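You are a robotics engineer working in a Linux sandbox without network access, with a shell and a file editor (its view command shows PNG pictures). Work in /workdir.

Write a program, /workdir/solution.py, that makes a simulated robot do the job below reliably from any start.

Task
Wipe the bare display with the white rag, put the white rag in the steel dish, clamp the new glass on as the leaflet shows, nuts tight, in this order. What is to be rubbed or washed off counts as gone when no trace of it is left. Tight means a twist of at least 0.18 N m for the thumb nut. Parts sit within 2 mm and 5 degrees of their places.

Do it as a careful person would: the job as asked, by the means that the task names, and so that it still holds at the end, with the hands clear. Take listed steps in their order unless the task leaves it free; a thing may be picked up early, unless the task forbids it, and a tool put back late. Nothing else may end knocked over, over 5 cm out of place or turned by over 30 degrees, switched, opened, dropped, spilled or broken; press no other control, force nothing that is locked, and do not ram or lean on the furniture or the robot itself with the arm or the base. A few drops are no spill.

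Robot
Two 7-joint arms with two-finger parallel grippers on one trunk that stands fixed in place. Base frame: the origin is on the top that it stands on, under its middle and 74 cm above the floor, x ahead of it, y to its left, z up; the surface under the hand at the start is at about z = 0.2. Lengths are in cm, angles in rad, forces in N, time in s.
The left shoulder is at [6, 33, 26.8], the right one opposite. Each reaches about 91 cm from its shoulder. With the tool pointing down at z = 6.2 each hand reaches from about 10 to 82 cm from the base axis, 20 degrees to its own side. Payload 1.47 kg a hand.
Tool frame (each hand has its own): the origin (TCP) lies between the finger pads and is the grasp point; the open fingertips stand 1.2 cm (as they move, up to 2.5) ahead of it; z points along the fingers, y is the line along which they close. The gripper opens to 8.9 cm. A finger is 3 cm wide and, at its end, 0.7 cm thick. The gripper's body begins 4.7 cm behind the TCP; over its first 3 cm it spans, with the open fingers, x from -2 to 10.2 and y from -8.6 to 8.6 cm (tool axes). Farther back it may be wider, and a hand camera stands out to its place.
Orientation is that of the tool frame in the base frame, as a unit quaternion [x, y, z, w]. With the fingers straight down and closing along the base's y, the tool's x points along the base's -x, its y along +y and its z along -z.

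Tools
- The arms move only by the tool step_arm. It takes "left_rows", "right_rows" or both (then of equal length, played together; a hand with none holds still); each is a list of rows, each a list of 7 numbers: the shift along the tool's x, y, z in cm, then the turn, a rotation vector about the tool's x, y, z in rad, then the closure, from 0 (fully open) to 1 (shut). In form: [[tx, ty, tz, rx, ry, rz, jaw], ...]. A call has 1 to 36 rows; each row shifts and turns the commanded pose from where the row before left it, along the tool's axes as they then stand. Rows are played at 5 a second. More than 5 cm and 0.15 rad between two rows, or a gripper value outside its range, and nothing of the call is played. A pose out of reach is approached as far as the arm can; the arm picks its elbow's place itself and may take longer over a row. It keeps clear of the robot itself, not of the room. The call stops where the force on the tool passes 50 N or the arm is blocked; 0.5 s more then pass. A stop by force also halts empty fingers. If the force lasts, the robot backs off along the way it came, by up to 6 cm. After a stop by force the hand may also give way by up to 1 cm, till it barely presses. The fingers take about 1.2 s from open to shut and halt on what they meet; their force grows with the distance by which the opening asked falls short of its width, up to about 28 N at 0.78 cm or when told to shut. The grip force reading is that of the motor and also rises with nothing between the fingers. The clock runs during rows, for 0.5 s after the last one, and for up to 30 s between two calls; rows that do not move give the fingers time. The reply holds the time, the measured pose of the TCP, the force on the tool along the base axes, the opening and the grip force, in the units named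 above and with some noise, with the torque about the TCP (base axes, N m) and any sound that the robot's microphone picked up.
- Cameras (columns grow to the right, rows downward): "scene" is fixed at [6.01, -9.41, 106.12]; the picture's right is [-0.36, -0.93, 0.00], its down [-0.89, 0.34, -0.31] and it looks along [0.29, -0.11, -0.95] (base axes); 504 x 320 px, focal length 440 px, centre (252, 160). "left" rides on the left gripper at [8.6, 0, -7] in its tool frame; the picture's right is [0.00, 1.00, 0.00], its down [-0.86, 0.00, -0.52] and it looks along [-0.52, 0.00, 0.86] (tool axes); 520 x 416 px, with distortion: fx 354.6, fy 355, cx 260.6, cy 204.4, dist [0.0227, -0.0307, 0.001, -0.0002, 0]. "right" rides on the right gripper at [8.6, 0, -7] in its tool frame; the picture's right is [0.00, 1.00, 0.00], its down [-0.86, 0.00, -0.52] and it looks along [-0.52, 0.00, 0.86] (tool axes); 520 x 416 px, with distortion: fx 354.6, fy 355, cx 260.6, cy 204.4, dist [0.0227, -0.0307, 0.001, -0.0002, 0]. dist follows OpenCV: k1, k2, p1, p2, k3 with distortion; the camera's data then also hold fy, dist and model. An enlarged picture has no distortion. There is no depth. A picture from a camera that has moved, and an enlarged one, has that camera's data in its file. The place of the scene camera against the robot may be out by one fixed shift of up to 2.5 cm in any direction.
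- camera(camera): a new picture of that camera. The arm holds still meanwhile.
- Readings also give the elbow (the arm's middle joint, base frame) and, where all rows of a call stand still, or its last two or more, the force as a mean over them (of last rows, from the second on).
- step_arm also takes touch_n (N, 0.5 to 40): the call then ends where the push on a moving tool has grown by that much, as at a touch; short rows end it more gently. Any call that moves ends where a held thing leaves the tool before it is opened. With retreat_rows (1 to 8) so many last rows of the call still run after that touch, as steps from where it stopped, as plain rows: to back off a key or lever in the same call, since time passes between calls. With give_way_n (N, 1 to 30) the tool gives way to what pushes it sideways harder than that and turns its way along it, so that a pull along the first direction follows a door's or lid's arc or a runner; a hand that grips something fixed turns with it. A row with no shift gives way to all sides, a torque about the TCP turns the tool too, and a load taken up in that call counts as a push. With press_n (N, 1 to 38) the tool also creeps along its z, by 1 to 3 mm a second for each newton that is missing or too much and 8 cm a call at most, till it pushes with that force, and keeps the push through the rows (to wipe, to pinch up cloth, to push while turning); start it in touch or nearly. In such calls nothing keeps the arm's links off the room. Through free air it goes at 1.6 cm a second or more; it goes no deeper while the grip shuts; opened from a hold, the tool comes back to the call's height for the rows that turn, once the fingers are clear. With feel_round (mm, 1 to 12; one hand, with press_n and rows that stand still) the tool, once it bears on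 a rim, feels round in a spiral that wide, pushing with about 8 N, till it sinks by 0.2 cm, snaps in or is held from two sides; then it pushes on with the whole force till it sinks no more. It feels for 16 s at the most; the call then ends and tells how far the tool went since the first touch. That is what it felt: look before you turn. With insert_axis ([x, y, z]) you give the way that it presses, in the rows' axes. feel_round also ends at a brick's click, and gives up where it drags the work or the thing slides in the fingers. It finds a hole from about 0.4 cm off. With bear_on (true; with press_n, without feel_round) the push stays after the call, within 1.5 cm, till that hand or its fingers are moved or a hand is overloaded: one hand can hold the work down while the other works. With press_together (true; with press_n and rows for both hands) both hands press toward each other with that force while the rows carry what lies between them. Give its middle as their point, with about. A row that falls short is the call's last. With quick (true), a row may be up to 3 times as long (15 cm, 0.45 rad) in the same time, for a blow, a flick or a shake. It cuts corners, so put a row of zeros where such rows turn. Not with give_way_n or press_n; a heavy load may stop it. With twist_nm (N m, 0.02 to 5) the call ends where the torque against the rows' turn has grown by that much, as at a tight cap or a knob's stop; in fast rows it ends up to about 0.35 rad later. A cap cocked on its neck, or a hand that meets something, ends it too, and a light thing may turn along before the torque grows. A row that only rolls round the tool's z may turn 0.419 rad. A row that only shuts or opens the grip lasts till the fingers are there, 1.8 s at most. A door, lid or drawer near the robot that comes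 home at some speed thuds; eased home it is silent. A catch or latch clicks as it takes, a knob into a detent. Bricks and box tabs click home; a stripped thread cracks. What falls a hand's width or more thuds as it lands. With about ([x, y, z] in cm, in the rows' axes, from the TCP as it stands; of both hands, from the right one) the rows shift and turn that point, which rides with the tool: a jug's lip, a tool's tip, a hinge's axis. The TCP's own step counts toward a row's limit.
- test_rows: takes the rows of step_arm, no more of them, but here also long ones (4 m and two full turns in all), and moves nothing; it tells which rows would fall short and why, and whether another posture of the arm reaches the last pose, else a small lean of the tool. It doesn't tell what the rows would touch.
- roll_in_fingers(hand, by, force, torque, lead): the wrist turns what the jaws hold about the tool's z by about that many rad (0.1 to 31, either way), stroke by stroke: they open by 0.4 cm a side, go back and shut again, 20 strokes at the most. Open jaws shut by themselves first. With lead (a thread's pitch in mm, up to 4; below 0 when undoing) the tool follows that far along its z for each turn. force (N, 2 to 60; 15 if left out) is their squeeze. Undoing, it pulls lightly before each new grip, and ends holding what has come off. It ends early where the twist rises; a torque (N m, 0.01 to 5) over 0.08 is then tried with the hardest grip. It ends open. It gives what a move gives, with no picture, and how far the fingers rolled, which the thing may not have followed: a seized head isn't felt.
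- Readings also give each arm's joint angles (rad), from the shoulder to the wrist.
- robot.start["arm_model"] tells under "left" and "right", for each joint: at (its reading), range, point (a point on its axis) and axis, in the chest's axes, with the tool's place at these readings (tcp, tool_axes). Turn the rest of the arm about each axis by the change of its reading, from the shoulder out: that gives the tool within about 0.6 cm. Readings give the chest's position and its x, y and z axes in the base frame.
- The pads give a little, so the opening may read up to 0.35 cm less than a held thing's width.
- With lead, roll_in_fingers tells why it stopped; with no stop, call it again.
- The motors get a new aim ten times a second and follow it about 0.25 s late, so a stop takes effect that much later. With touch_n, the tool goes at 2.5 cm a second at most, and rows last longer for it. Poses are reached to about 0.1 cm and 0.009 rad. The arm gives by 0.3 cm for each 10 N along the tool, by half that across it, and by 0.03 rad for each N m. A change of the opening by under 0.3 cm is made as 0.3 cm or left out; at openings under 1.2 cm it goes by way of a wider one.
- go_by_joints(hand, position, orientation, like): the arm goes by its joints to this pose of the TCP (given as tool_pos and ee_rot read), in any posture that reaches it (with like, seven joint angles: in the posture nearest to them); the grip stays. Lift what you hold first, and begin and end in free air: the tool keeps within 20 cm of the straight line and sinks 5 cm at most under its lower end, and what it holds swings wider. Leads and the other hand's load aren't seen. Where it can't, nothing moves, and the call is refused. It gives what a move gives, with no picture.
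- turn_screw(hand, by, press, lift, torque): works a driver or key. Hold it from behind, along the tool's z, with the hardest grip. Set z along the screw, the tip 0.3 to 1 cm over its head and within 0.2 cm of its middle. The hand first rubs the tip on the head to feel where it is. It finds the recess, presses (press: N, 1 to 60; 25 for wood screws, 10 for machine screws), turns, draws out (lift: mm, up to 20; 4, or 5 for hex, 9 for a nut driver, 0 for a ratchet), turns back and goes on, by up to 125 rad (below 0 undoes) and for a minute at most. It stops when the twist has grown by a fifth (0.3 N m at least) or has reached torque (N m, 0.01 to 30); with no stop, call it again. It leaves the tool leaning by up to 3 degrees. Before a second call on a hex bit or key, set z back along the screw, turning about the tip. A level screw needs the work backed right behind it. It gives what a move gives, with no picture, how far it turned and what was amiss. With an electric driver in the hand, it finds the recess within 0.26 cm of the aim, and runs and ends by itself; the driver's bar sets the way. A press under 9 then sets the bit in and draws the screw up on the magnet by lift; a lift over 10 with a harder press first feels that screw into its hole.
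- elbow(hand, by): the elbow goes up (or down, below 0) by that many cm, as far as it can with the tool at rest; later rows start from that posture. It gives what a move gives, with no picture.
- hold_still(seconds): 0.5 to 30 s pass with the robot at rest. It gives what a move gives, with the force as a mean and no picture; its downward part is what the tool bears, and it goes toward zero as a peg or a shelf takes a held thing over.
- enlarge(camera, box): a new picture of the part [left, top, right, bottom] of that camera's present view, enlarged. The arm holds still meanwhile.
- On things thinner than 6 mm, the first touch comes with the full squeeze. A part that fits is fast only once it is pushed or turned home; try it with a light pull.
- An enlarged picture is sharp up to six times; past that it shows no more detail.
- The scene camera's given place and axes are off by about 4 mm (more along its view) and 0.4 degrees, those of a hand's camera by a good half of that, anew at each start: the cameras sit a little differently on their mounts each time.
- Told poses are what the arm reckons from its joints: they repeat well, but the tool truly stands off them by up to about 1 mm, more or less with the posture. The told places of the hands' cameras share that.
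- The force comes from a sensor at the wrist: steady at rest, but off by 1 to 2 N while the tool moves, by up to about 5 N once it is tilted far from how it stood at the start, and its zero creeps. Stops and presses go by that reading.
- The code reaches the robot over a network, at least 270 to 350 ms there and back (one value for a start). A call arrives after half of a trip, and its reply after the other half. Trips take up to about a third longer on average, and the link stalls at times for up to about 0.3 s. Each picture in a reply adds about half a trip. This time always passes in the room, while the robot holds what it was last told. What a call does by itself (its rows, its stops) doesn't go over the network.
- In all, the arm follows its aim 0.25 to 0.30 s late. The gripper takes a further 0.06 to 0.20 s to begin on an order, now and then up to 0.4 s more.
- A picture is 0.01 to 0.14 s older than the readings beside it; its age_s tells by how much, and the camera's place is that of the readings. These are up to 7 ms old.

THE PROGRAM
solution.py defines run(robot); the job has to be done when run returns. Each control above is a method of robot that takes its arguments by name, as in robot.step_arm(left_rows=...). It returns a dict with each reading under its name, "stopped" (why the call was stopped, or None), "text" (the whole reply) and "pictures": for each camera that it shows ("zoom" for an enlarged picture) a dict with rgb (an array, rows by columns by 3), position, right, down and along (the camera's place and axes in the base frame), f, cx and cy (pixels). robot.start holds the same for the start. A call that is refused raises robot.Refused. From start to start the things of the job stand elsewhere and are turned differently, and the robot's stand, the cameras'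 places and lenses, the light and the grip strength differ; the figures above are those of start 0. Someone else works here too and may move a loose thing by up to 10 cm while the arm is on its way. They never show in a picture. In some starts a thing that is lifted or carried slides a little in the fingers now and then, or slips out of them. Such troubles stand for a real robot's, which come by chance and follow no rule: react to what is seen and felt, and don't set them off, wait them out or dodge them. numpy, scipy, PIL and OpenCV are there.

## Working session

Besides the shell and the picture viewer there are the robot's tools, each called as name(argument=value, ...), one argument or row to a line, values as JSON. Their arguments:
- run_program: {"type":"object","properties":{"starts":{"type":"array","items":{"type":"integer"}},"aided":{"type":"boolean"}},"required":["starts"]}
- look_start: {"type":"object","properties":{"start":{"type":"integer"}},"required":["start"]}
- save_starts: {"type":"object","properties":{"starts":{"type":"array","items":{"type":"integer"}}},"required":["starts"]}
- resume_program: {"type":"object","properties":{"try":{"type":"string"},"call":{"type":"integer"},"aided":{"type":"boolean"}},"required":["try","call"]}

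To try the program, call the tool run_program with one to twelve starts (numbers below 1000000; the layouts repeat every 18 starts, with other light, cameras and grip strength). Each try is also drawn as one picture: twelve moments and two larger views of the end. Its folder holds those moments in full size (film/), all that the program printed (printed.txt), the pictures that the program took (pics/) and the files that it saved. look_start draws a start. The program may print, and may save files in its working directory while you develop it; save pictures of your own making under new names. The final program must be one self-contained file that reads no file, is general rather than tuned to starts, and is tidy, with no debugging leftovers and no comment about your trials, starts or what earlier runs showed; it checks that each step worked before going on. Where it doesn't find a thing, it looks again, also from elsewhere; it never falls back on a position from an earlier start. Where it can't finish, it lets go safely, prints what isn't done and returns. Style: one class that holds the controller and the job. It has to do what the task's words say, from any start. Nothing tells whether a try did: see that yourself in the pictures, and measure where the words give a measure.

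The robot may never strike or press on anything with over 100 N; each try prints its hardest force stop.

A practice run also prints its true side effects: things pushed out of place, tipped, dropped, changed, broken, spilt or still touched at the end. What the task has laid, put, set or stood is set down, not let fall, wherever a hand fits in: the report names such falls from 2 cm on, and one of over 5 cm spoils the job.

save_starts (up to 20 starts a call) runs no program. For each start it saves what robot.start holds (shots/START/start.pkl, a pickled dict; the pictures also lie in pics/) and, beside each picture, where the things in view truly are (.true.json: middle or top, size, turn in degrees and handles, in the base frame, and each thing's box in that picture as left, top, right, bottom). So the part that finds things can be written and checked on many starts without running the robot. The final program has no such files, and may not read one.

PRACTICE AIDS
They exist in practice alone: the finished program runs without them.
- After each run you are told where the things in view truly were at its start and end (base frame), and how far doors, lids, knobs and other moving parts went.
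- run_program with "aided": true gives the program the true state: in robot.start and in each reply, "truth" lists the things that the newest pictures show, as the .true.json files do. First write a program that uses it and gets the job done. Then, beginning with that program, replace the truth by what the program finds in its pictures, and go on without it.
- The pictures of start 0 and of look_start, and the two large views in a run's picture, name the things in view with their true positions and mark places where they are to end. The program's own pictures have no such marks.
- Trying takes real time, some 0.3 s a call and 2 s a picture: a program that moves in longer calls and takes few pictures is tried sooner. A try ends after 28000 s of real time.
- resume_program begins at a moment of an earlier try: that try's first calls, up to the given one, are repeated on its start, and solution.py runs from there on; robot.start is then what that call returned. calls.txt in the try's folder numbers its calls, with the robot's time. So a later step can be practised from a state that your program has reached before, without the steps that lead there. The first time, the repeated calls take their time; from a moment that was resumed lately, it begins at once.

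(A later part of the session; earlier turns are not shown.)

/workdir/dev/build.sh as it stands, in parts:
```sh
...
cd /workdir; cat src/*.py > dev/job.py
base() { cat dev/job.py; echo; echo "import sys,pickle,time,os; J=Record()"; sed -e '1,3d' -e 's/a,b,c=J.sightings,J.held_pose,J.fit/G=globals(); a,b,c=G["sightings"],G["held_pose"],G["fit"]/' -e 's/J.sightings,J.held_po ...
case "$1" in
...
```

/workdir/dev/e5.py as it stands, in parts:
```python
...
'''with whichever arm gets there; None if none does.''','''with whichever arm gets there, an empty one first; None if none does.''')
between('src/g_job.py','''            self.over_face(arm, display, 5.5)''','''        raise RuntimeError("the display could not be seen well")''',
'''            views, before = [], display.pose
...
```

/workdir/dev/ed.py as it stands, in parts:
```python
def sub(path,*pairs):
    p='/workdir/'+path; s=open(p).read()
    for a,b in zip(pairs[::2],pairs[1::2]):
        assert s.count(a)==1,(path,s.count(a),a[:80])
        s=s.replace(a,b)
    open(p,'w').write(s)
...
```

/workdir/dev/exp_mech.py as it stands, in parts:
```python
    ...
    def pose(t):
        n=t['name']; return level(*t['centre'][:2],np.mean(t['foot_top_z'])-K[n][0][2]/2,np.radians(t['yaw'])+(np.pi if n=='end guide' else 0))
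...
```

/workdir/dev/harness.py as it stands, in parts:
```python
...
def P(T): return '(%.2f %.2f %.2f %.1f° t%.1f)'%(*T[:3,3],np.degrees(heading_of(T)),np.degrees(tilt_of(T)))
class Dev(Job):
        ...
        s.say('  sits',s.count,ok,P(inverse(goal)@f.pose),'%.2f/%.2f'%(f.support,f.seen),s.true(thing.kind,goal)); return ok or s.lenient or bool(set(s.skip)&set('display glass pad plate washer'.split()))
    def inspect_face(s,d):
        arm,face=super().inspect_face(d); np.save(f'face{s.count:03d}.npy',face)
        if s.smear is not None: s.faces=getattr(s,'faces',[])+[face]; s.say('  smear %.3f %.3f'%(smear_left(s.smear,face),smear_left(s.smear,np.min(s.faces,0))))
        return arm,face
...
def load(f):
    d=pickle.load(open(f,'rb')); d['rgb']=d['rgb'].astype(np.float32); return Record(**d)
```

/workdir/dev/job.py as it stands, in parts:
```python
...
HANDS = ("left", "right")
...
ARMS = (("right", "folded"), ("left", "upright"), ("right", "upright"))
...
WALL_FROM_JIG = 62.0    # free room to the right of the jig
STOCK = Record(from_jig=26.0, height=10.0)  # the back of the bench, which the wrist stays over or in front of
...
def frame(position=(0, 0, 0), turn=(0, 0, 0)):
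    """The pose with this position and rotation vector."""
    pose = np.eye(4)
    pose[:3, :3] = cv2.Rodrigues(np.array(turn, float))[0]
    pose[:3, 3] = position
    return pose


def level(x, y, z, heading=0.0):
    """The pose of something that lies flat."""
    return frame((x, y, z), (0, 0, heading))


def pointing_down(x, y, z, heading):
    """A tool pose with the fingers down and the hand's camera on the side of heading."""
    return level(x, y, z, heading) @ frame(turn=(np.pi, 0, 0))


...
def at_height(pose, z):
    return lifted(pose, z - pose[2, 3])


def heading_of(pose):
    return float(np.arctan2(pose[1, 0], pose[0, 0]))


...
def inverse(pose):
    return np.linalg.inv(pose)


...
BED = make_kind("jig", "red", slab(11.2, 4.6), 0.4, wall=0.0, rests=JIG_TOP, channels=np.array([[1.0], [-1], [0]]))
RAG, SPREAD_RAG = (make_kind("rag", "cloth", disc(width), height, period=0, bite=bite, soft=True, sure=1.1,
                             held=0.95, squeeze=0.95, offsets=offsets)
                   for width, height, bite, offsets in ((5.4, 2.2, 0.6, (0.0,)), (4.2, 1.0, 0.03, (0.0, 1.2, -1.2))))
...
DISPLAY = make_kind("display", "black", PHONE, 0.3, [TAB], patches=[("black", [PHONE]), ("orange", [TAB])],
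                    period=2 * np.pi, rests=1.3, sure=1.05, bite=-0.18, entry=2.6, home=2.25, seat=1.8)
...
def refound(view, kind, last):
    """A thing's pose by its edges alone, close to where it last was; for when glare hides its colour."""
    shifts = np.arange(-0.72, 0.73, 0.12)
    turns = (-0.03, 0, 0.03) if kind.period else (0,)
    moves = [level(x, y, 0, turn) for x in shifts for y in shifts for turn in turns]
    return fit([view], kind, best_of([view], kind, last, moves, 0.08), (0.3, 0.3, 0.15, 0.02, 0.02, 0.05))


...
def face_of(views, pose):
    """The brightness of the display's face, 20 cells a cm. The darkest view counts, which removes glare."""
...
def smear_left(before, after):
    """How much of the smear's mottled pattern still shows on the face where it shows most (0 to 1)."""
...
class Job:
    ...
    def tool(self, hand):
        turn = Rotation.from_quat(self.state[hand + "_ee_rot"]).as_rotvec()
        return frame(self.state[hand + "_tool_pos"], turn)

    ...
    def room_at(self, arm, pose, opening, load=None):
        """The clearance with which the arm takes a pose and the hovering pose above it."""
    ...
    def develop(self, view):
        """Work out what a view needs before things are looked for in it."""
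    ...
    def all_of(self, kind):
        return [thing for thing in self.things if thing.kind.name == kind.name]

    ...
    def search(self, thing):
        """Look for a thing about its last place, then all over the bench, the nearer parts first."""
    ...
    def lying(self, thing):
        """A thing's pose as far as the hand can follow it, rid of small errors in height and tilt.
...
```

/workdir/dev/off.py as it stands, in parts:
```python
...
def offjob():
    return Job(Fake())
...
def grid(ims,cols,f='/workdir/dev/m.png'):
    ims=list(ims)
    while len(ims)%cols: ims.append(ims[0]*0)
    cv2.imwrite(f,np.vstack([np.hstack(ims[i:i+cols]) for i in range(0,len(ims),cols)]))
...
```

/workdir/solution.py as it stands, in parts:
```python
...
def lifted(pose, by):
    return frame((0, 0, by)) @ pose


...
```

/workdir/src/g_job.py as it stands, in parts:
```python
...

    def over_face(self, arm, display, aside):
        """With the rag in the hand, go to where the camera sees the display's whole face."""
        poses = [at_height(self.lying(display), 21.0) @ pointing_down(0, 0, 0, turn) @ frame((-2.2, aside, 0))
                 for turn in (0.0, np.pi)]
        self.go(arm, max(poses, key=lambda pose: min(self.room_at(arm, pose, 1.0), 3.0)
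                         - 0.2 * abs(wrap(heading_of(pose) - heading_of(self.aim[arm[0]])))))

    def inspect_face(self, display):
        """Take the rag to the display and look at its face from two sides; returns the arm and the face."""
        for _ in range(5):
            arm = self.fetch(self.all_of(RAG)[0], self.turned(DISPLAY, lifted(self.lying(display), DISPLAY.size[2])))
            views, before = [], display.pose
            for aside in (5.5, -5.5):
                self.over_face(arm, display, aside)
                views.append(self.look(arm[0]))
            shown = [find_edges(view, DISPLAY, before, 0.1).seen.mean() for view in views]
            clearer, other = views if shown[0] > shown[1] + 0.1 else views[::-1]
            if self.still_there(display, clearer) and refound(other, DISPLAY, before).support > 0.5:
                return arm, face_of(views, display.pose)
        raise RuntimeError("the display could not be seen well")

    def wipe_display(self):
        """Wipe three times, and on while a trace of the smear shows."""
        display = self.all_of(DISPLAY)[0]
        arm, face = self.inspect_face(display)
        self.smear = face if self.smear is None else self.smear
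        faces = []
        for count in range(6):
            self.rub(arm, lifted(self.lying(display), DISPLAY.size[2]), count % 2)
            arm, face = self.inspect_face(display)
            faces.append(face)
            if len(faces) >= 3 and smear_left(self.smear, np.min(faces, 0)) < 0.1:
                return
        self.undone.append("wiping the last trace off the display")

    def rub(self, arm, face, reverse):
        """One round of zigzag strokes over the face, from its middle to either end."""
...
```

```bash
cd /workdir; grep -n "def mounted" -A6 src/*.py; grep -n "CAMERA\|self.mount" src/*.py | head; cat > dev/f1.py <<'E'
from off import *
import json
def pload(j,f,load=True):
    p=json.load(open(f[:-4]+'.json')); rgb=cv2.imread(f)[...,::-1].astype(np.float32)
    axes=np.transpose([p['right'],p['down'],p['along']]); told=frame(p['position'],Rotation.from_matrix(axes).as_rotvec())
    m=frame((8.6,0,-7),Rotation.from_matrix(np.transpose([[0,1,0],[-.857,0,-.515],[-.515,0,.857]])).as_rotvec())
    v=Record(hand='right' if 'right' in f else 'left',tool=told@inverse(m),opening=1.0,told=told,focal=np.array([p['f'],p['fy']]),centre=np.array([p['cx'],p['cy']])-.5,lens=np.array(p['dist'],float),rgb=rgb)
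    v.arms={h:(pointing_down(0,-200,0,0) if h=='right' else pointing_down(0,200,0,0),np.array([j.links[h].points[0]]+[(0,300,0)]*6,float)) for h in HANDS}
    j.load[v.hand]=Record(kind=RAG) if load else None
    return j.develop(v)
def pairs(run):
    """pairs of inspection pictures (tool at z=21)"""
    out=[]
    for f in sorted(glob.glob(run+'/pics/*_*t.png')):
        p=json.load(open(f[:-4]+'.json'))
        if abs(p['position'][2]-28)<0.15: out.append(f)
    return out
if __name__=='__main__':
    for run in sys.argv[1:]:
        j=offjob(); fs=pairs(run); print(run,[f.split('/')[-1][:3] for f in fs])
        vs=[pload(j,f) for f in fs]
        mid=(vs[0].tool[:3,3]+vs[1].tool[:3,3])/2+2.2*vs[0].tool[:3,0]
        near=level(*mid[:2],DISPLAY.rests,heading_of(vs[0].tool))
        best=max((refound(vs[k],DISPLAY,near@level(0,0,0,t)) for t in (0,np.pi) for k in (0,1)),key=lambda s:s.support)
        print(P(best.pose),best.support)
        F=np.array([[face_of([v],best.pose) for v in vs[i:i+2]] for i in range(0,len(vs)-1,2)])
        np.save('/workdir/dev/F_%s.npy'%run.rstrip('/')[-3:],F)
        M=F.min(1); print(np.round([smear_left(M[0],M[1:k+1].min(0)) for k in range(1,len(M))],3))
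E
cd dev; python3 f1.py ../runs/040_start504 ../runs/040_start508
```

```text
src/b_geom.py:79:def mounted(view, mount):
src/b_geom.py-80-    """The camera's true pose, given how it sits off its told place on the tool."""
src/b_geom.py-81-    return view.tool @ mount @ inverse(view.tool) @ view.told
src/b_geom.py-82-
src/b_geom.py-83-
src/b_geom.py-84-def project(view, points, camera=None):
src/b_geom.py-85-    """The pixels at which points of the base frame are seen."""
src/c_motion.py:17:        self.mount = {hand: np.eye(4) for hand in HANDS}
src/d_vision.py:19:        view.camera = mounted(view, self.mount[view.hand])
src/d_vision.py:209:        self.jig[hand], self.mount[hand] = at_height(bed.pose, 0.0), mount
src/d_vision.py:211:            view.camera = mounted(view, self.mount[view.hand])
../runs/040_start504 ['058', '060', '071', '074', '085', '087', '097', '100', '110', '112', '122', '124', '134', '136']
(25.88 -6.33 1.21 177.5° t0.4) 0.7058823529411765
[0.07 0.06 0.19 0.08 0.08 0.09]
../runs/040_start508 ['058', '060', '071', '074', '085', '087', '097', '100', '110', '112', '122', '124', '134', '136']
(20.93 -8.05 1.27 -4.4° t0.2) 0.9404761904761905
[0.47 0.25 0.25 0.25 0.25 0.25]
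```

```bash
cd /workdir/dev; cat > f2.py <<'E'
from off import *
def smap(before,after):
    plain = cv2.erode(((before < 90) & (after < 45)).astype(np.float32), np.ones((17, 17)))
    def mean(values, reach): return cv2.GaussianBlur(plain * values, (0, 0), reach)
    old, new = (face - mean(face, 4) / (mean(1, 4) + 1e-6) for face in (before, after))
    shared, whole, fresh = mean(old * new, 12), mean(old * old, 12), mean(new * new, 12)
    return (np.maximum(shared, 0) ** 3 / (whole + 0.3 * whole.mean() + 0.01) ** 2 / (fresh + 0.01))
if __name__=='__main__':
    ims=[]
    for r in sys.argv[1:]:
        F=np.load(f'F_{r}.npy'); M=F.min(1)
        for k in range(2): ims+=[np.clip(f*4,0,255) for f in F[:,k]]
        ims+=[np.clip(M[0]*4,0,255)]+[np.clip(M[1:k+1].min(0)*4,0,255) for k in range(1,len(M))]
        ims+=[M[0]*0]+[np.clip(smap(M[0],M[1:k+1].min(0))*1000,0,255) for k in range(1,len(M))]
    grid([cv2.copyMakeBorder(i.astype(np.uint8),2,2,2,2,cv2.BORDER_CONSTANT,value=128) for i in ims],7)
E
python3 f2.py 504 508
```

```text
(no output)
```

View /workdir/dev/m.png

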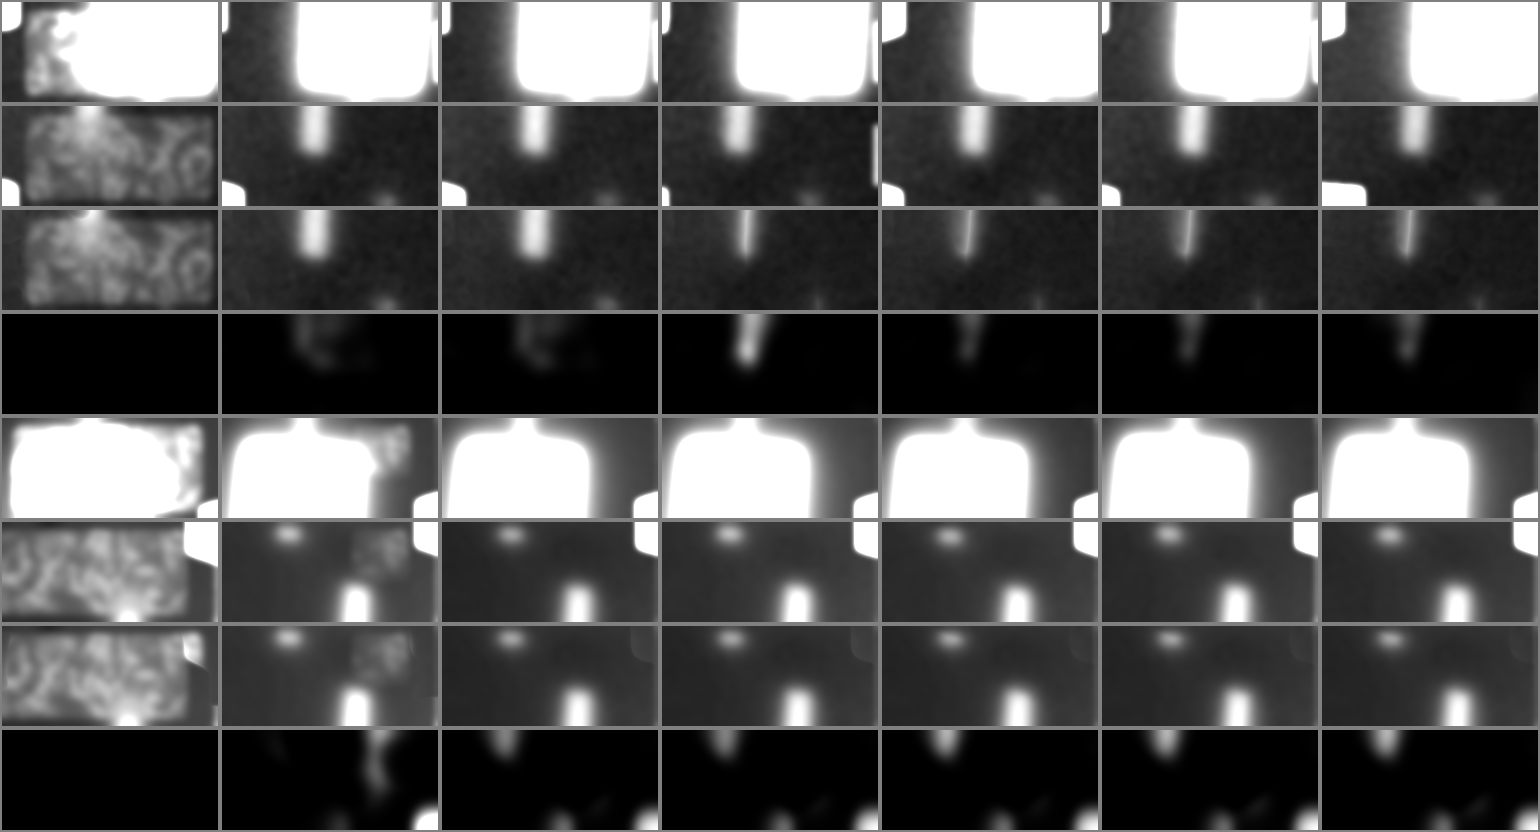

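```bash
cd /workdir; cat src/c_motion.py; ls shots | tr '\n' ' '; ls runs/035_start432 | head -30
```

```text
class Job:
    """The controller of both arms and the job that it carries out."""

    def __init__(self, robot):
        self.robot = robot
        self.state = dict(robot.start)
        self.chest = np.eye(4)
        self.chest[:3, :3] = np.transpose(self.state["chest axes"])
        self.chest[:3, 3] = self.state["chest position"]
        self.links = {hand: self.read_links(self.state["arm_model"][hand]) for hand in HANDS}
        self.postures, self.blocked = {}, []
        self.aim = {hand: self.tool(hand) for hand in HANDS}
        self.opening = dict.fromkeys(HANDS, FULL_OPENING)
        self.load = dict.fromkeys(HANDS)
        self.mount = {hand: np.eye(4) for hand in HANDS}
        self.cast = {hand: np.zeros(2) for hand in HANDS}
        self.jig, self.bounds = {}, NEAREST_BOUNDS
        self.leaflet = self.mat = self.rest = self.smear = None
        self.overview, self.things, self.undone = [], [], []

    # ------------------------------------------------------------------ readings

    def call(self, control, **arguments):
        """Use a control, keep its readings and raise the alarm if a hand has lost its load."""
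        reply = getattr(self.robot, control)(**arguments)
        self.state.update(reply)
        left_tool = "left the tool" in (reply["stopped"] or "")
        for hand, thing in self.load.items():
            if thing is not None and (left_tool or self.width(hand) < self.opening[hand] + 0.2):
                thing.pose, thing.upset = at_height(flat(self.tool(hand) @ thing.in_hand), MAT), True
                self.load[hand], self.aim[hand] = None, self.tool(hand)
                raise RuntimeError(f"the {thing.kind.name} slipped out of the fingers")
        return reply

    def tool(self, hand):
        turn = Rotation.from_quat(self.state[hand + "_ee_rot"]).as_rotvec()
        return frame(self.state[hand + "_tool_pos"], turn)

    def joints(self, hand):
        return np.array(self.state[hand + "_joint angles"], float)

    def width(self, hand):
        return self.state[hand + "_width"]

    def style(self, hand):
        return "folded" if abs(self.joints(hand)[4]) > np.pi / 2 else "upright"

    # ------------------------------------------------------------------ kinematics

    def read_links(self, model):
        axes = np.array(model["axis"]) @ self.chest[:3, :3].T
        home = frame(model["tcp"], Rotation.from_matrix(np.transpose(model["tool_axes"])).as_rotvec())
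        return Record(zero=np.array(model["at"]), limits=np.array(model["range"]), home=self.chest @ home,
                      points=apply(self.chest, model["point"]),
                      axes=axes / np.linalg.norm(axes, axis=1, keepdims=True))

    def chain(self, hand, joints):
        """The tool's pose at these joint angles, and a point on and the direction of each axis."""
        links = self.links[hand]
        turn, shift, points, axes = np.eye(3), np.zeros(3), [], []
        for point, axis, angle in zip(links.points, links.axes, joints - links.zero):
            points.append(turn @ point + shift)
            axes.append(turn @ axis)
            turn = turn @ cv2.Rodrigues(axis * angle)[0]
            shift = points[-1] - turn @ point
        moved = np.eye(4)
        moved[:3, :3], moved[:3, 3] = turn, shift
        return moved @ links.home, np.array(points), np.array(axes)

    def polar(self, hand, pose):
        """Distance and bearing of a pose from the arm's column."""
        x, y = pose[:2, 3] - self.links[hand].points[0, :2]
        return np.hypot(x, y), np.arctan2(y, x)

    def from_polar(self, hand, radius, bearing, z):
        x, y = self.links[hand].points[0, :2] + radius * np.array([np.cos(bearing), np.sin(bearing)])
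        return pointing_down(x, y, z, bearing)

    def solve(self, hand, pose, joints, twist):
        """Joint angles for the pose, from a guess, with the forearm's twist held; None if out of reach."""
        joints = np.array(joints, float)
        for _ in range(25):
            tool, points, axes = self.chain(hand, joints)
            turn = cv2.Rodrigues(pose[:3, :3] @ tool[:3, :3].T)[0].ravel()
            error = np.r_[(pose[:3, 3] - tool[:3, 3]) / 20, turn, twist - joints[4]]
            if np.abs(error).max() < 1e-3:
                return joints
            jacobian = np.r_[np.cross(axes, tool[:3, 3] - points).T / 20, axes.T, np.eye(7)[4:5]]
            step = np.linalg.solve(jacobian.T @ jacobian + 1e-4 * np.eye(7), jacobian.T @ error)
            joints += step * min(1.0, 0.5 / np.abs(step).max())
        return None

    def posture(self, hand, style, pose):
        """The joint angles with which the arm takes a pose in that style; None if it cannot."""
        key = (hand, style, *np.round(pose[:3, 3] * 2), *np.round(pose[:3, 2], 2))
        if key not in self.postures:
            self.postures[key] = self.arm_posture(hand, style, pose)
        if self.postures[key] is None:
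            return None
        joints = self.postures[key].copy()
        roll = self.chain(hand, joints)[0][:3, :3].T @ pose[:3, 0]
        axis = self.links[hand].axes[6] @ self.links[hand].home[:3, 2]
        joints[6] = wrap(joints[6] + np.sign(axis) * np.arctan2(roll[1], roll[0]))
        return joints if abs(joints[6]) < self.links[hand].limits[6, 1] - 0.15 else None

    def arm_posture(self, hand, style, pose):
        radius, bearing = self.polar(hand, pose)
        swing = bearing * np.sign(self.links[hand].axes[0, 2])
        if style == "folded":
            seed, twists = [swing + 0.7, 0.6, -1.0, 1.9, -2.5, -0.95, 0.0], (-2.5, -2.25, -2.75)
        else:
            seed, twists = [swing, 0.0, 0.0, 2.2, 0.0, 0.9, 0.0], (np.interp(radius, (24, 34), (-0.6, 0)),)
        low, high = self.links[hand].limits[:6].T
        for twist in twists:
            joints = seed
            for share in (0.0, 0.5):
                on_the_way = self.from_polar(hand, 40 + share * (radius - 40), bearing, pose[2, 3])
                joints = None if joints is None else self.solve(hand, on_the_way, joints, twist)
            if joints is not None:
                roll = self.chain(hand, joints)[0][:3, :3].T @ pose[:3, 0]
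                unrolled = pose @ frame(turn=(0, 0, -np.arctan2(roll[1], roll[0])))
                joints = self.solve(hand, unrolled, joints, twist)
            if joints is not None and np.all((joints[:6] > low + 0.05) & (joints[:6] < high - 0.05)):
                if joints[3] > 0.62:
                    return joints
        return None

    def clearance(self, hand, joints, opening, load=None):
        """The least distance of arm, hand and load from columns, mast, wall, leaflet and what is on the bench."""
        tool, points, _ = self.chain(hand, joints)
        side = opening / 2
        balls = [(0, 0, -9, 4.5), (9.5, 0, -8.5, 3.5), (4.5, 0, -11, 3.0)]
        for sign in (-1, 1):
            balls += [(0, sign * (side + 2.2), -5, 2.0), (0, sign * (side + 0.6), fingertip(opening) - 1, 1.2)]
        if load is not None:
            half = load.kind.size[0] / 2
            reach = np.arange(0, half, 3.0)
            balls += [(*apply(load.in_hand, (x, 0, 0)), 2.0) for x in np.r_[reach - half + 1, half - 1 - reach]]
        balls = np.array(balls, float)
        centres, radii = apply(tool, balls[:, :3]), balls[:, 3]
        column = COLUMN_RADIUS + np.interp(tool[2, 3], (2.0, 5.4), (1.9, 0.0))
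        gaps = [np.hypot(*(centres[:, :2] - self.links[other].points[0, :2]).T) - radii - column for other in HANDS]
        links = np.r_[points[[3, 5, 6]], [(points[3] + points[5]) / 2], apply(tool, [(0, 0, -27)])]
        girths = np.array([7.0, 5.5, 4.5, 6.0, 5.0])
        stock, wall = self.bounds
        gaps.append(np.maximum(stock - links[:, 0], links[:, 2] - STOCK.height) - girths)
        gaps.append((links[:, 2] - girths - STUD.tip)[[0, 1, 3]])
        centres, radii = np.r_[centres, links], np.r_[radii, girths]
        x, y, z = centres.T
        gaps.append(np.hypot(x + 2, y) - radii - 4)
        gaps.append(np.maximum(np.hypot(np.maximum(x - 7, 0), y) - 3, z - 9) - radii)
        gaps.append(y - wall - radii)
        if self.leaflet is not None:
            along, deep, high = apply(inverse(self.leaflet), centres).T
            outside = np.array([np.abs(along) - LEAFLET.width / 2, high - LEAFLET.height,
                                high * np.cos(LEAFLET.slope) - deep * np.sin(LEAFLET.slope)])
            gaps.append(np.hypot(np.maximum(outside[0], 0), np.maximum(outside[1:].max(0), 0))
                        + np.minimum(outside.max(0), 0) - radii - 0.7)
        return float(np.concatenate(gaps).min())

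    def room_at(self, arm, pose, opening, load=None):
        """The clearance with which the arm takes a pose and the hovering pose above it."""
        if any(hand == arm[0] and apart(pose, other) < 3 and pose[:3, 0] @ other[:3, 0] > 0.9
               for hand, other in self.blocked):
            return -np.inf
        room = np.inf
        for z in {pose[2, 3], max(pose[2, 3], HOVER)}:
            joints = self.posture(*arm, at_height(pose, z))
            if joints is None:
                return -np.inf
            room = min(room, self.clearance(arm[0], joints, opening, load))
        return room

    # ------------------------------------------------------------------ moving

    def path_is_clear(self, hand, start, end):
        """Whether the straight way in joint space stays clear and does not sag."""
        def height(joints):
            tool = self.chain(hand, joints)[0]
            return tool[2, 3] - (0 if load is None else abs(tool[2, 0]) * load.kind.size[0] / 2)

        opening, load = self.width(hand), self.load[hand]
        floor = min(HOVER, height(start), height(end)) - 0.6
        needed = min(0.5, *(self.clearance(hand, joints, opening, load) for joints in (start, end))) - 0.3
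        way = np.linspace(start, end, 4 + int(np.abs(end - start).max() / 0.12))[1:-1]
        return all(height(joints) >= floor and self.clearance(hand, joints, opening, load) >= needed for joints in way)

    def detours(self, hand, style, start, end):
        """Lists of postures by way of which an arm might get from start to end, the plainest first."""
        first, last = (self.chain(hand, joints)[0] for joints in (start, end))
        (r0, b0), (r1, b1) = self.polar(hand, first), self.polar(hand, last)
        top = max(first[2, 3], last[2, 3])
        for rise in (1.5, 5.0, 10.0):
            for radius in ((r0 + r1) / 2, 32.0, 26.0, 38.0):
                for stops in ([((b0 + b1) / 2, 0.5)], [(b0, 0), (b1, 1)], [(b0, 0), (b0, 1), (b1, 1)],
                              [(b0, 0), (b1, 0), (b1, 1)]):
                    way = [self.posture(hand, style, self.from_polar(hand, radius, bearing, top + rise))
                           for bearing, _ in stops]
                    yield [None if joints is None else np.r_[joints[:6], start[6] + share * (end[6] - start[6])]
                           for joints, (_, share) in zip(way, stops)]
            line = np.linspace(at_height(first, top + rise)[:3, 3], at_height(last, top + rise)[:3, 3], 6)
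            yield [self.solve(hand, frame(place, turn_of(self.chain(hand, joints)[0])), joints, joints[4])
                   for place, joints in zip(line, np.linspace(start, end, 6))][1:-1]

    def route(self, hand, style, start, end):
        """Postures that lead from start to end: straight, or by way of a roomier place."""
        for way in itertools.chain([[]], self.detours(hand, style, start, end)):
            roomy = all(joints is not None and self.clearance(hand, joints, self.width(hand), self.load[hand]) > 0.5
                        for joints in way)
            if roomy and all(self.path_is_clear(hand, a, b) for a, b in zip([start, *way], [*way, end])):
                return [*way, end]
        return None

    def hop(self, hand, joints, pose=None):
        """Go to a posture by the joints, in pieces if it is far. False if the robot refuses."""
        start = self.joints(hand)
        pieces = int(np.abs(joints - start)[[0, 1, 3, 4, 5]].max() / 1.3) + 1
        for piece in range(1, pieces + 1):
            like = start + (joints - start) * piece / pieces
            aim = pose if piece == pieces and pose is not None else self.chain(hand, like)[0]
            try:
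                reply = self.call("go_by_joints", hand=hand, position=aim[:3, 3].tolist(), like=like.tolist(),
                                  orientation=Rotation.from_matrix(aim[:3, :3]).as_quat().tolist())
            except self.robot.Refused:
                return False
            self.aim[hand] = self.tool(hand) if reply["stopped"] else aim
            if reply["stopped"]:
                return False
        return True

    def change_style(self, hand, style):
        """Fold or unfold the wrist, high up in the open."""
        station = self.from_polar(hand, 32.0, -0.25, 33.0) @ frame(turn=(0, 0, -1.3))
        if not self.travel((hand, self.style(hand)), station):
            return False
        start, end = self.joints(hand), self.posture(hand, style, station)
        return all(self.hop(hand, start + share * (end - start)) for share in (0.3, 0.7, 1.0))

    def travel(self, arm, pose):
        """Bring the tool to a pose in free air, over the top of everything. False if there is no way."""
        hand, style = arm
        end = self.posture(hand, style, pose)
        if end is None:
            return False
        if style == self.style(hand) and np.allclose(self.aim[hand], pose):
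            return True
        self.rise(hand)
        if style != self.style(hand) and not self.change_style(hand, style):
            return False
        way = self.route(hand, style, self.joints(hand), end)
        if way is None:
            return False
        return all(self.hop(hand, joints) for joints in way[:-1]) and self.hop(hand, end, pose)

    def rise(self, hand):
        if self.tool(hand)[2, 3] < HOVER - 0.5:
            self.slide(hand, at_height(self.aim[hand], HOVER))

    def go(self, arm, pose):
        """Send the other arm out of the way and this one to a pose in free air."""
        self.park("left" if arm[0] == "right" else "right")
        if not self.travel(arm, pose):
            self.blocked.append((arm[0], pose))
            raise RuntimeError(f"the {arm[0]} arm could not get to its place")

    def park(self, hand):
        """Take the arm, and a folded arm's elbow too, out of the other one's way."""
        style = self.style(hand)
        place = pointing_down(*PARKING[hand, style], 0.0)
        if apart(self.tool(hand), place) < 2:
            return
        if not self.travel((hand, style), place):
            self.rise(hand)
        elif style == "folded":
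            tucked = self.solve(hand, place, self.joints(hand), -2.85)
            if tucked is not None:
                self.hop(hand, tucked, place)

    def rows(self, hand, start, end, step):
        """Rows for step_arm that lead straight from one pose to another."""
        shift, turn = end[:3, 3] - start[:3, 3], turn_of(inverse(start) @ end)
        count = int(max(1, np.ceil(np.linalg.norm(shift) / step), np.ceil(np.linalg.norm(turn) / 0.12)))
        jaw = float(np.clip(1 - self.opening[hand] / FULL_OPENING, 0, 1))
        axes = [(start @ frame(turn=turn * row / count))[:3, :3] for row in range(count)]
        return [[*map(float, shift @ turned / count), *map(float, turn / count), jaw] for turned in axes]

    def slide(self, hand, pose, step=2.0, **options):
        """Move the tool straight to a pose; returns why it stopped on the way, if it did.

        The rows start from the commanded pose, which is steadier than the measured one.
        """
        start, stopped = self.aim[hand], None
        rows = self.rows(hand, start, pose, step)
        while rows and not stopped:
            stopped = self.call("step_arm", **{hand + "_rows": rows[:36]}, **options)["stopped"]
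            rows = rows[36:]
        way, got = pose[:3, 3] - start[:3, 3], self.tool(hand)[:3, 3]
        if stopped:
            pose = frame(way * (way @ (got - pose[:3, 3])) / max(way @ way, 1e-9)) @ pose
        self.aim[hand] = pose if np.linalg.norm(got - pose[:3, 3]) < 0.4 else self.tool(hand)
        return stopped

    def lower(self, hand, z, step=0.2, force=4.0):
        """Sink to a height, or till the tool touches something; returns whether it did."""
        return bool(self.slide(hand, at_height(self.aim[hand], z), step, touch_n=force))

    def grip(self, hand, opening):
        """Move the fingers and return the opening at which they end."""
        self.opening[hand] = opening
        self.slide(hand, self.aim[hand])
        return self.width(hand)
0 1 10 11 12 13 14 15 16 17 18 19 2 20 25 3 31 36 4 5 6 7 8 9 calls.txt
face038.npy
face040.npy
face042.npy
face089.npy
face091.npy
face093.npy
face095.npy
film
film.png
log.txt
pics
printed.txt
solution.py
state00.st
state01.st
state02.st
state03.st
state04.st
state12.st
state13.st
state18.st
state19.st
state20.st
v001_survey_look_from.pkl
v002_survey_look_from.pkl
v003_survey_look_from.pkl
v004_survey_look_from.pkl
v005_survey_look_from.pkl
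v006_survey_look_from.pkl
```

```bash
cd /workdir/dev; cat > f3.py <<'E'
from off import *
import re
seen=set()
for f in sorted(glob.glob('/workdir/runs/03[5-9]*/state03.st')):
    n=int(re.search(r'start(\d+)',f).group(1))%18
    if n in seen: continue
    seen.add(n)
    st=pickle.load(open(f,'rb')); j=offjob()
    for k in ('things','jig','leaflet','mat','rest','links','chest'): setattr(j,k,st[k])
    bed=j.all_of(BED)[0]; j.bounds=bed.pose[:2,3]+(STOCK.from_jig,-WALL_FROM_JIG)
    d=j.all_of(DISPLAY)[0]
    out=[]
    for arm in ARMS:
        out.append(' '.join('/'.join('%4.1f'%np.clip(j.room_at(arm,at_height(j.lying(d),21.)@pointing_down(0,0,0,t)@frame((b,a,0)),1.0),-9,9) for t in (0,np.pi)) for b,a in ((-2.2,5.5),(-2.2,-5.5),(-0.2,7.5),(-0.2,-7.5))))
    print(n,P(d.pose),' | '.join(out))
E
python3 f3.py
```

```text
0 (24.91 -6.19 1.24 -2.6° t0.7) -9.0/ 4.9  5.4/ 6.3 -9.0/ 4.5  4.5/ 6.8 |  9.0/ 9.0  9.0/ 9.0  9.0/ 9.0  9.0/ 9.0 |  9.0/ 9.0  9.0/ 9.0  9.0/ 9.0  9.0/ 9.0
1 (27.85 3.83 1.26 -7.5° t0.3)  5.2/ 5.5  3.4/ 5.3  5.5/ 5.0  4.8/ 5.5 |  9.0/ 9.0  9.0/ 9.0  9.0/ 9.0  9.0/ 9.0 |  9.0/ 9.0  9.0/ 9.0  9.0/ 9.0  9.0/ 9.0
2 (35.43 -2.07 1.22 10.4° t0.1) -9.0/ 8.5  5.8/ 9.0 -9.0/ 7.2  6.9/ 8.4 |  9.0/ 9.0  9.0/ 9.0  9.0/ 9.0  9.0/ 9.0 |  9.0/ 9.0  9.0/ 9.0  9.0/ 9.0  9.0/ 9.0
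3 (30.85 1.71 1.30 13.7° t0.2) -9.0/ 5.9  3.9/ 6.8 -9.0/ 4.7  4.5/ 6.4 |  9.0/ 9.0  9.0/ 9.0  9.0/ 9.0  9.0/ 9.0 |  9.0/ 9.0  9.0/ 9.0  9.0/ 9.0  9.0/ 9.0
4 (21.15 -7.43 1.26 -3.8° t0.7) -9.0/ 5.7  6.1/ 7.5 -9.0/ 5.5  5.6/ 8.4 |  7.7/ 8.8  9.0/ 9.0  7.6/ 6.9  9.0/ 7.7 |  9.0/ 8.8  9.0/ 9.0  9.0/ 6.9  9.0/ 8.5
5 (22.81 -1.93 1.26 -16.9° t1.1)  7.6/ 4.2  4.0/ 7.1  8.8/ 3.6  3.5/ 7.6 |  9.0/ 9.0  9.0/ 9.0  9.0/ 9.0  9.0/ 7.6 |  9.0/ 9.0  9.0/ 9.0  9.0/ 9.0  9.0/ 7.6
6 (17.22 -1.77 1.23 1.1° t0.8)  6.2/ 4.6  1.9/ 6.6  7.8/ 3.5  3.2/ 6.3 |  6.0/ 4.8  8.3/ 6.6  7.8/ 3.7  9.0/ 6.3 |  9.0/ 4.8  6.1/ 6.6  9.0/ 3.7  7.4/ 6.3
7 (29.49 8.99 1.32 22.8° t1.3) -9.0/ 7.4  3.4/ 6.7 -9.0/ 5.9  5.4/ 5.9 |  9.0/ 9.0  9.0/ 9.0  9.0/ 9.0  9.0/ 9.0 |  9.0/ 9.0  9.0/ 9.0  9.0/ 9.0  9.0/ 9.0
8 (24.04 -1.05 1.32 -13.9° t0.4)  8.0/ 4.2  3.6/ 6.4  7.8/ 3.6  3.5/ 7.6 |  9.0/ 9.0  9.0/ 9.0  9.0/ 9.0  9.0/ 8.9 |  9.0/ 9.0  9.0/ 9.0  9.0/ 9.0  9.0/ 8.9
9 (23.74 -3.52 1.28 10.3° t0.4) -9.0/ 4.3  5.3/ 6.2 -9.0/ 4.0  4.0/ 6.7 |  9.0/ 9.0  9.0/ 9.0  9.0/ 7.9  9.0/ 9.0 |  9.0/ 9.0  9.0/ 9.0  9.0/ 7.9  9.0/ 9.0
10 (28.29 0.30 1.30 23.9° t0.3) -9.0/ 4.1 -9.0/ 6.2  6.1/ 3.3 -9.0/ 6.1 |  9.0/ 9.0  9.0/ 9.0  9.0/ 9.0  9.0/ 9.0 |  9.0/ 9.0  9.0/ 9.0  9.0/ 9.0  9.0/ 9.0
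11 (20.07 2.53 1.24 -12.7° t0.7)  4.7/ 2.9  2.6/ 6.3  6.4/ 2.2  2.2/ 4.2 |  7.7/ 9.0  9.0/ 6.3  8.6/ 9.0  9.0/ 4.2 |  9.0/ 9.0  9.0/ 6.3  9.0/ 9.0  9.0/ 4.2
12 (24.04 1.40 1.19 16.9° t0.4) -9.0/ 3.1  3.5/ 5.4 -9.0/ 2.5  2.5/ 5.9 |  9.0/ 9.0  9.0/ 9.0  9.0/ 8.6  9.0/ 9.0 |  9.0/ 9.0  9.0/ 9.0  9.0/ 8.6  9.0/ 9.0
13 (17.58 -0.32 1.18 12.3° t0.9) -9.0/ 4.0  1.3/ 7.7 -9.0/ 2.7  2.7/ 7.9 |  7.2/ 4.3  7.9/ 7.9  9.0/ 2.7  9.0/ 8.0 |  9.0/ 4.3  5.4/ 7.9  9.0/ 2.7  6.8/ 8.0
14 (28.47 6.81 1.35 31.5° t0.7) -9.0/ 4.5 -9.0/ 6.3 -9.0/ 3.1 -9.0/ 6.0 |  9.0/ 9.0  9.0/ 9.0  9.0/ 9.0  9.0/ 9.0 |  9.0/ 9.0  9.0/ 9.0  9.0/ 9.0  9.0/ 9.0
15 (26.76 -0.78 1.28 -13.3° t0.0)  6.7/ 4.9  3.7/ 5.9  6.6/ 4.3  4.3/ 6.6 |  9.0/ 9.0  9.0/ 9.0  9.0/ 9.0  9.0/ 9.0 |  9.0/ 9.0  9.0/ 9.0  9.0/ 9.0  9.0/ 9.0
16 (19.64 3.15 1.23 2.3° t0.2)  5.3/ 2.5  2.8/ 6.2  7.1/ 1.8  1.8/ 6.0 |  8.4/ 8.9  9.0/ 7.3  9.0/ 8.3  9.0/ 6.0 |  9.0/ 8.9  7.8/ 7.3  9.0/ 8.3  9.0/ 6.0
17 (19.61 -3.76 1.19 -31.1° t0.6)  6.2/ 5.0  5.1/ 5.9  7.7/ 4.3  4.3/ 3.7 |  5.8/ 9.0  9.0/ 5.9  6.6/ 9.0  9.0/ 3.7 |  9.0/ 9.0  9.0/ 5.9  9.0/ 9.0  9.0/ 3.7
```

```bash
cd /workdir/dev; cp -r ../src src_v5; python3 - <<'E'
from ed import *
sub('src/g_job.py','''    def over_face(self, arm, display, aside):
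        """With the rag in the hand, go to where the camera sees the display's whole face."""
        poses = [at_height(self.lying(display), 21.0) @ pointing_down(0, 0, 0, turn) @ frame((-2.2, aside, 0))
''','''    def over_face(self, arm, display, ahead, aside):
        """With the rag in the hand, go to where the camera sees the display's whole face."""
        poses = [at_height(self.lying(display), 21.0) @ pointing_down(0, 0, 0, turn) @ frame((ahead - 2.2, aside, 0))
''','''    def inspect_face(self, display):
''','''    def inspect_face(self, display, ahead=0.0, aside=0.0):
''','''            for aside in (5.5, -5.5):
                self.over_face(arm, display, aside)
''','''            for side in (5.5, -5.5):
                self.over_face(arm, display, ahead, aside + side)
''','''        """Wipe three times, and on while a trace of the smear shows."""
''','''        """Wipe three times, and on while a trace of the smear shows.

        The viewpoints shift from round to round, so that the lamps' reflections are not taken for smear.
        """
''','''        for count in range(6):
            self.rub(arm, lifted(self.lying(display), DISPLAY.size[2]), count % 2)
            arm, face = self.inspect_face(display)
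''','''        for count, shift in enumerate(2 * ((1.0, 2.0), (2.0, -2.0), (0.0, 0.0))):
            self.rub(arm, lifted(self.lying(display), DISPLAY.size[2]), count % 2)
            arm, face = self.inspect_face(display, *shift)
''')
sub('dev/harness.py','''    def inspect_face(s,d):
        arm,face=super().inspect_face(d);''','''    def inspect_face(s,d,*a):
        arm,face=super().inspect_face(d,*a);''')
E
cd ..; cat dev/build.sh; sh dev/build.sh dev "stow_rag turn_nut secure_nut guide display glass pad plate washer nut"; grep -n "inspect_face" solution.py
```

```text
# build.sh [final | dev ["steps to skip"] ["{drops}"] | resume STATEFILE ["skip"] ["{drops}"]]
cd /workdir; cat src/*.py > dev/job.py
base() { cat dev/job.py; echo; echo "import sys,pickle,time,os; J=Record()"; sed -e '1,3d' -e 's/a,b,c=J.sightings,J.held_pose,J.fit/G=globals(); a,b,c=G["sightings"],G["held_pose"],G["fit"]/' -e 's/J.sightings,J.held_pose,J.fit=sightings,held_pose,fit/G.update(sightings=sightings,held_pose=held_pose,fit=fit)/' dev/harness.py; }
case "$1" in
 final) cp dev/job.py solution.py;;
 dev) { base; echo "def run(robot):"; echo "    j=make(robot); j.skip=\"$2\".split(); j.drops=dict($3)"; echo "    j.run()"; } > solution.py;;
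 resume) { base; python3 dev/resume.py "$2" "$3" "$4"; } > solution.py;;
esac
python3 -c "import ast;ast.parse(open('/workdir/solution.py').read())"
1537:    def inspect_face(self, display, ahead=0.0, aside=0.0):
1557:        arm, face = self.inspect_face(display)
1562:            arm, face = self.inspect_face(display, *shift)
1829:    def inspect_face(s,d,*a):
1830:        arm,face=super().inspect_face(d,*a); np.save(f'face{s.count:03d}.npy',face)
```

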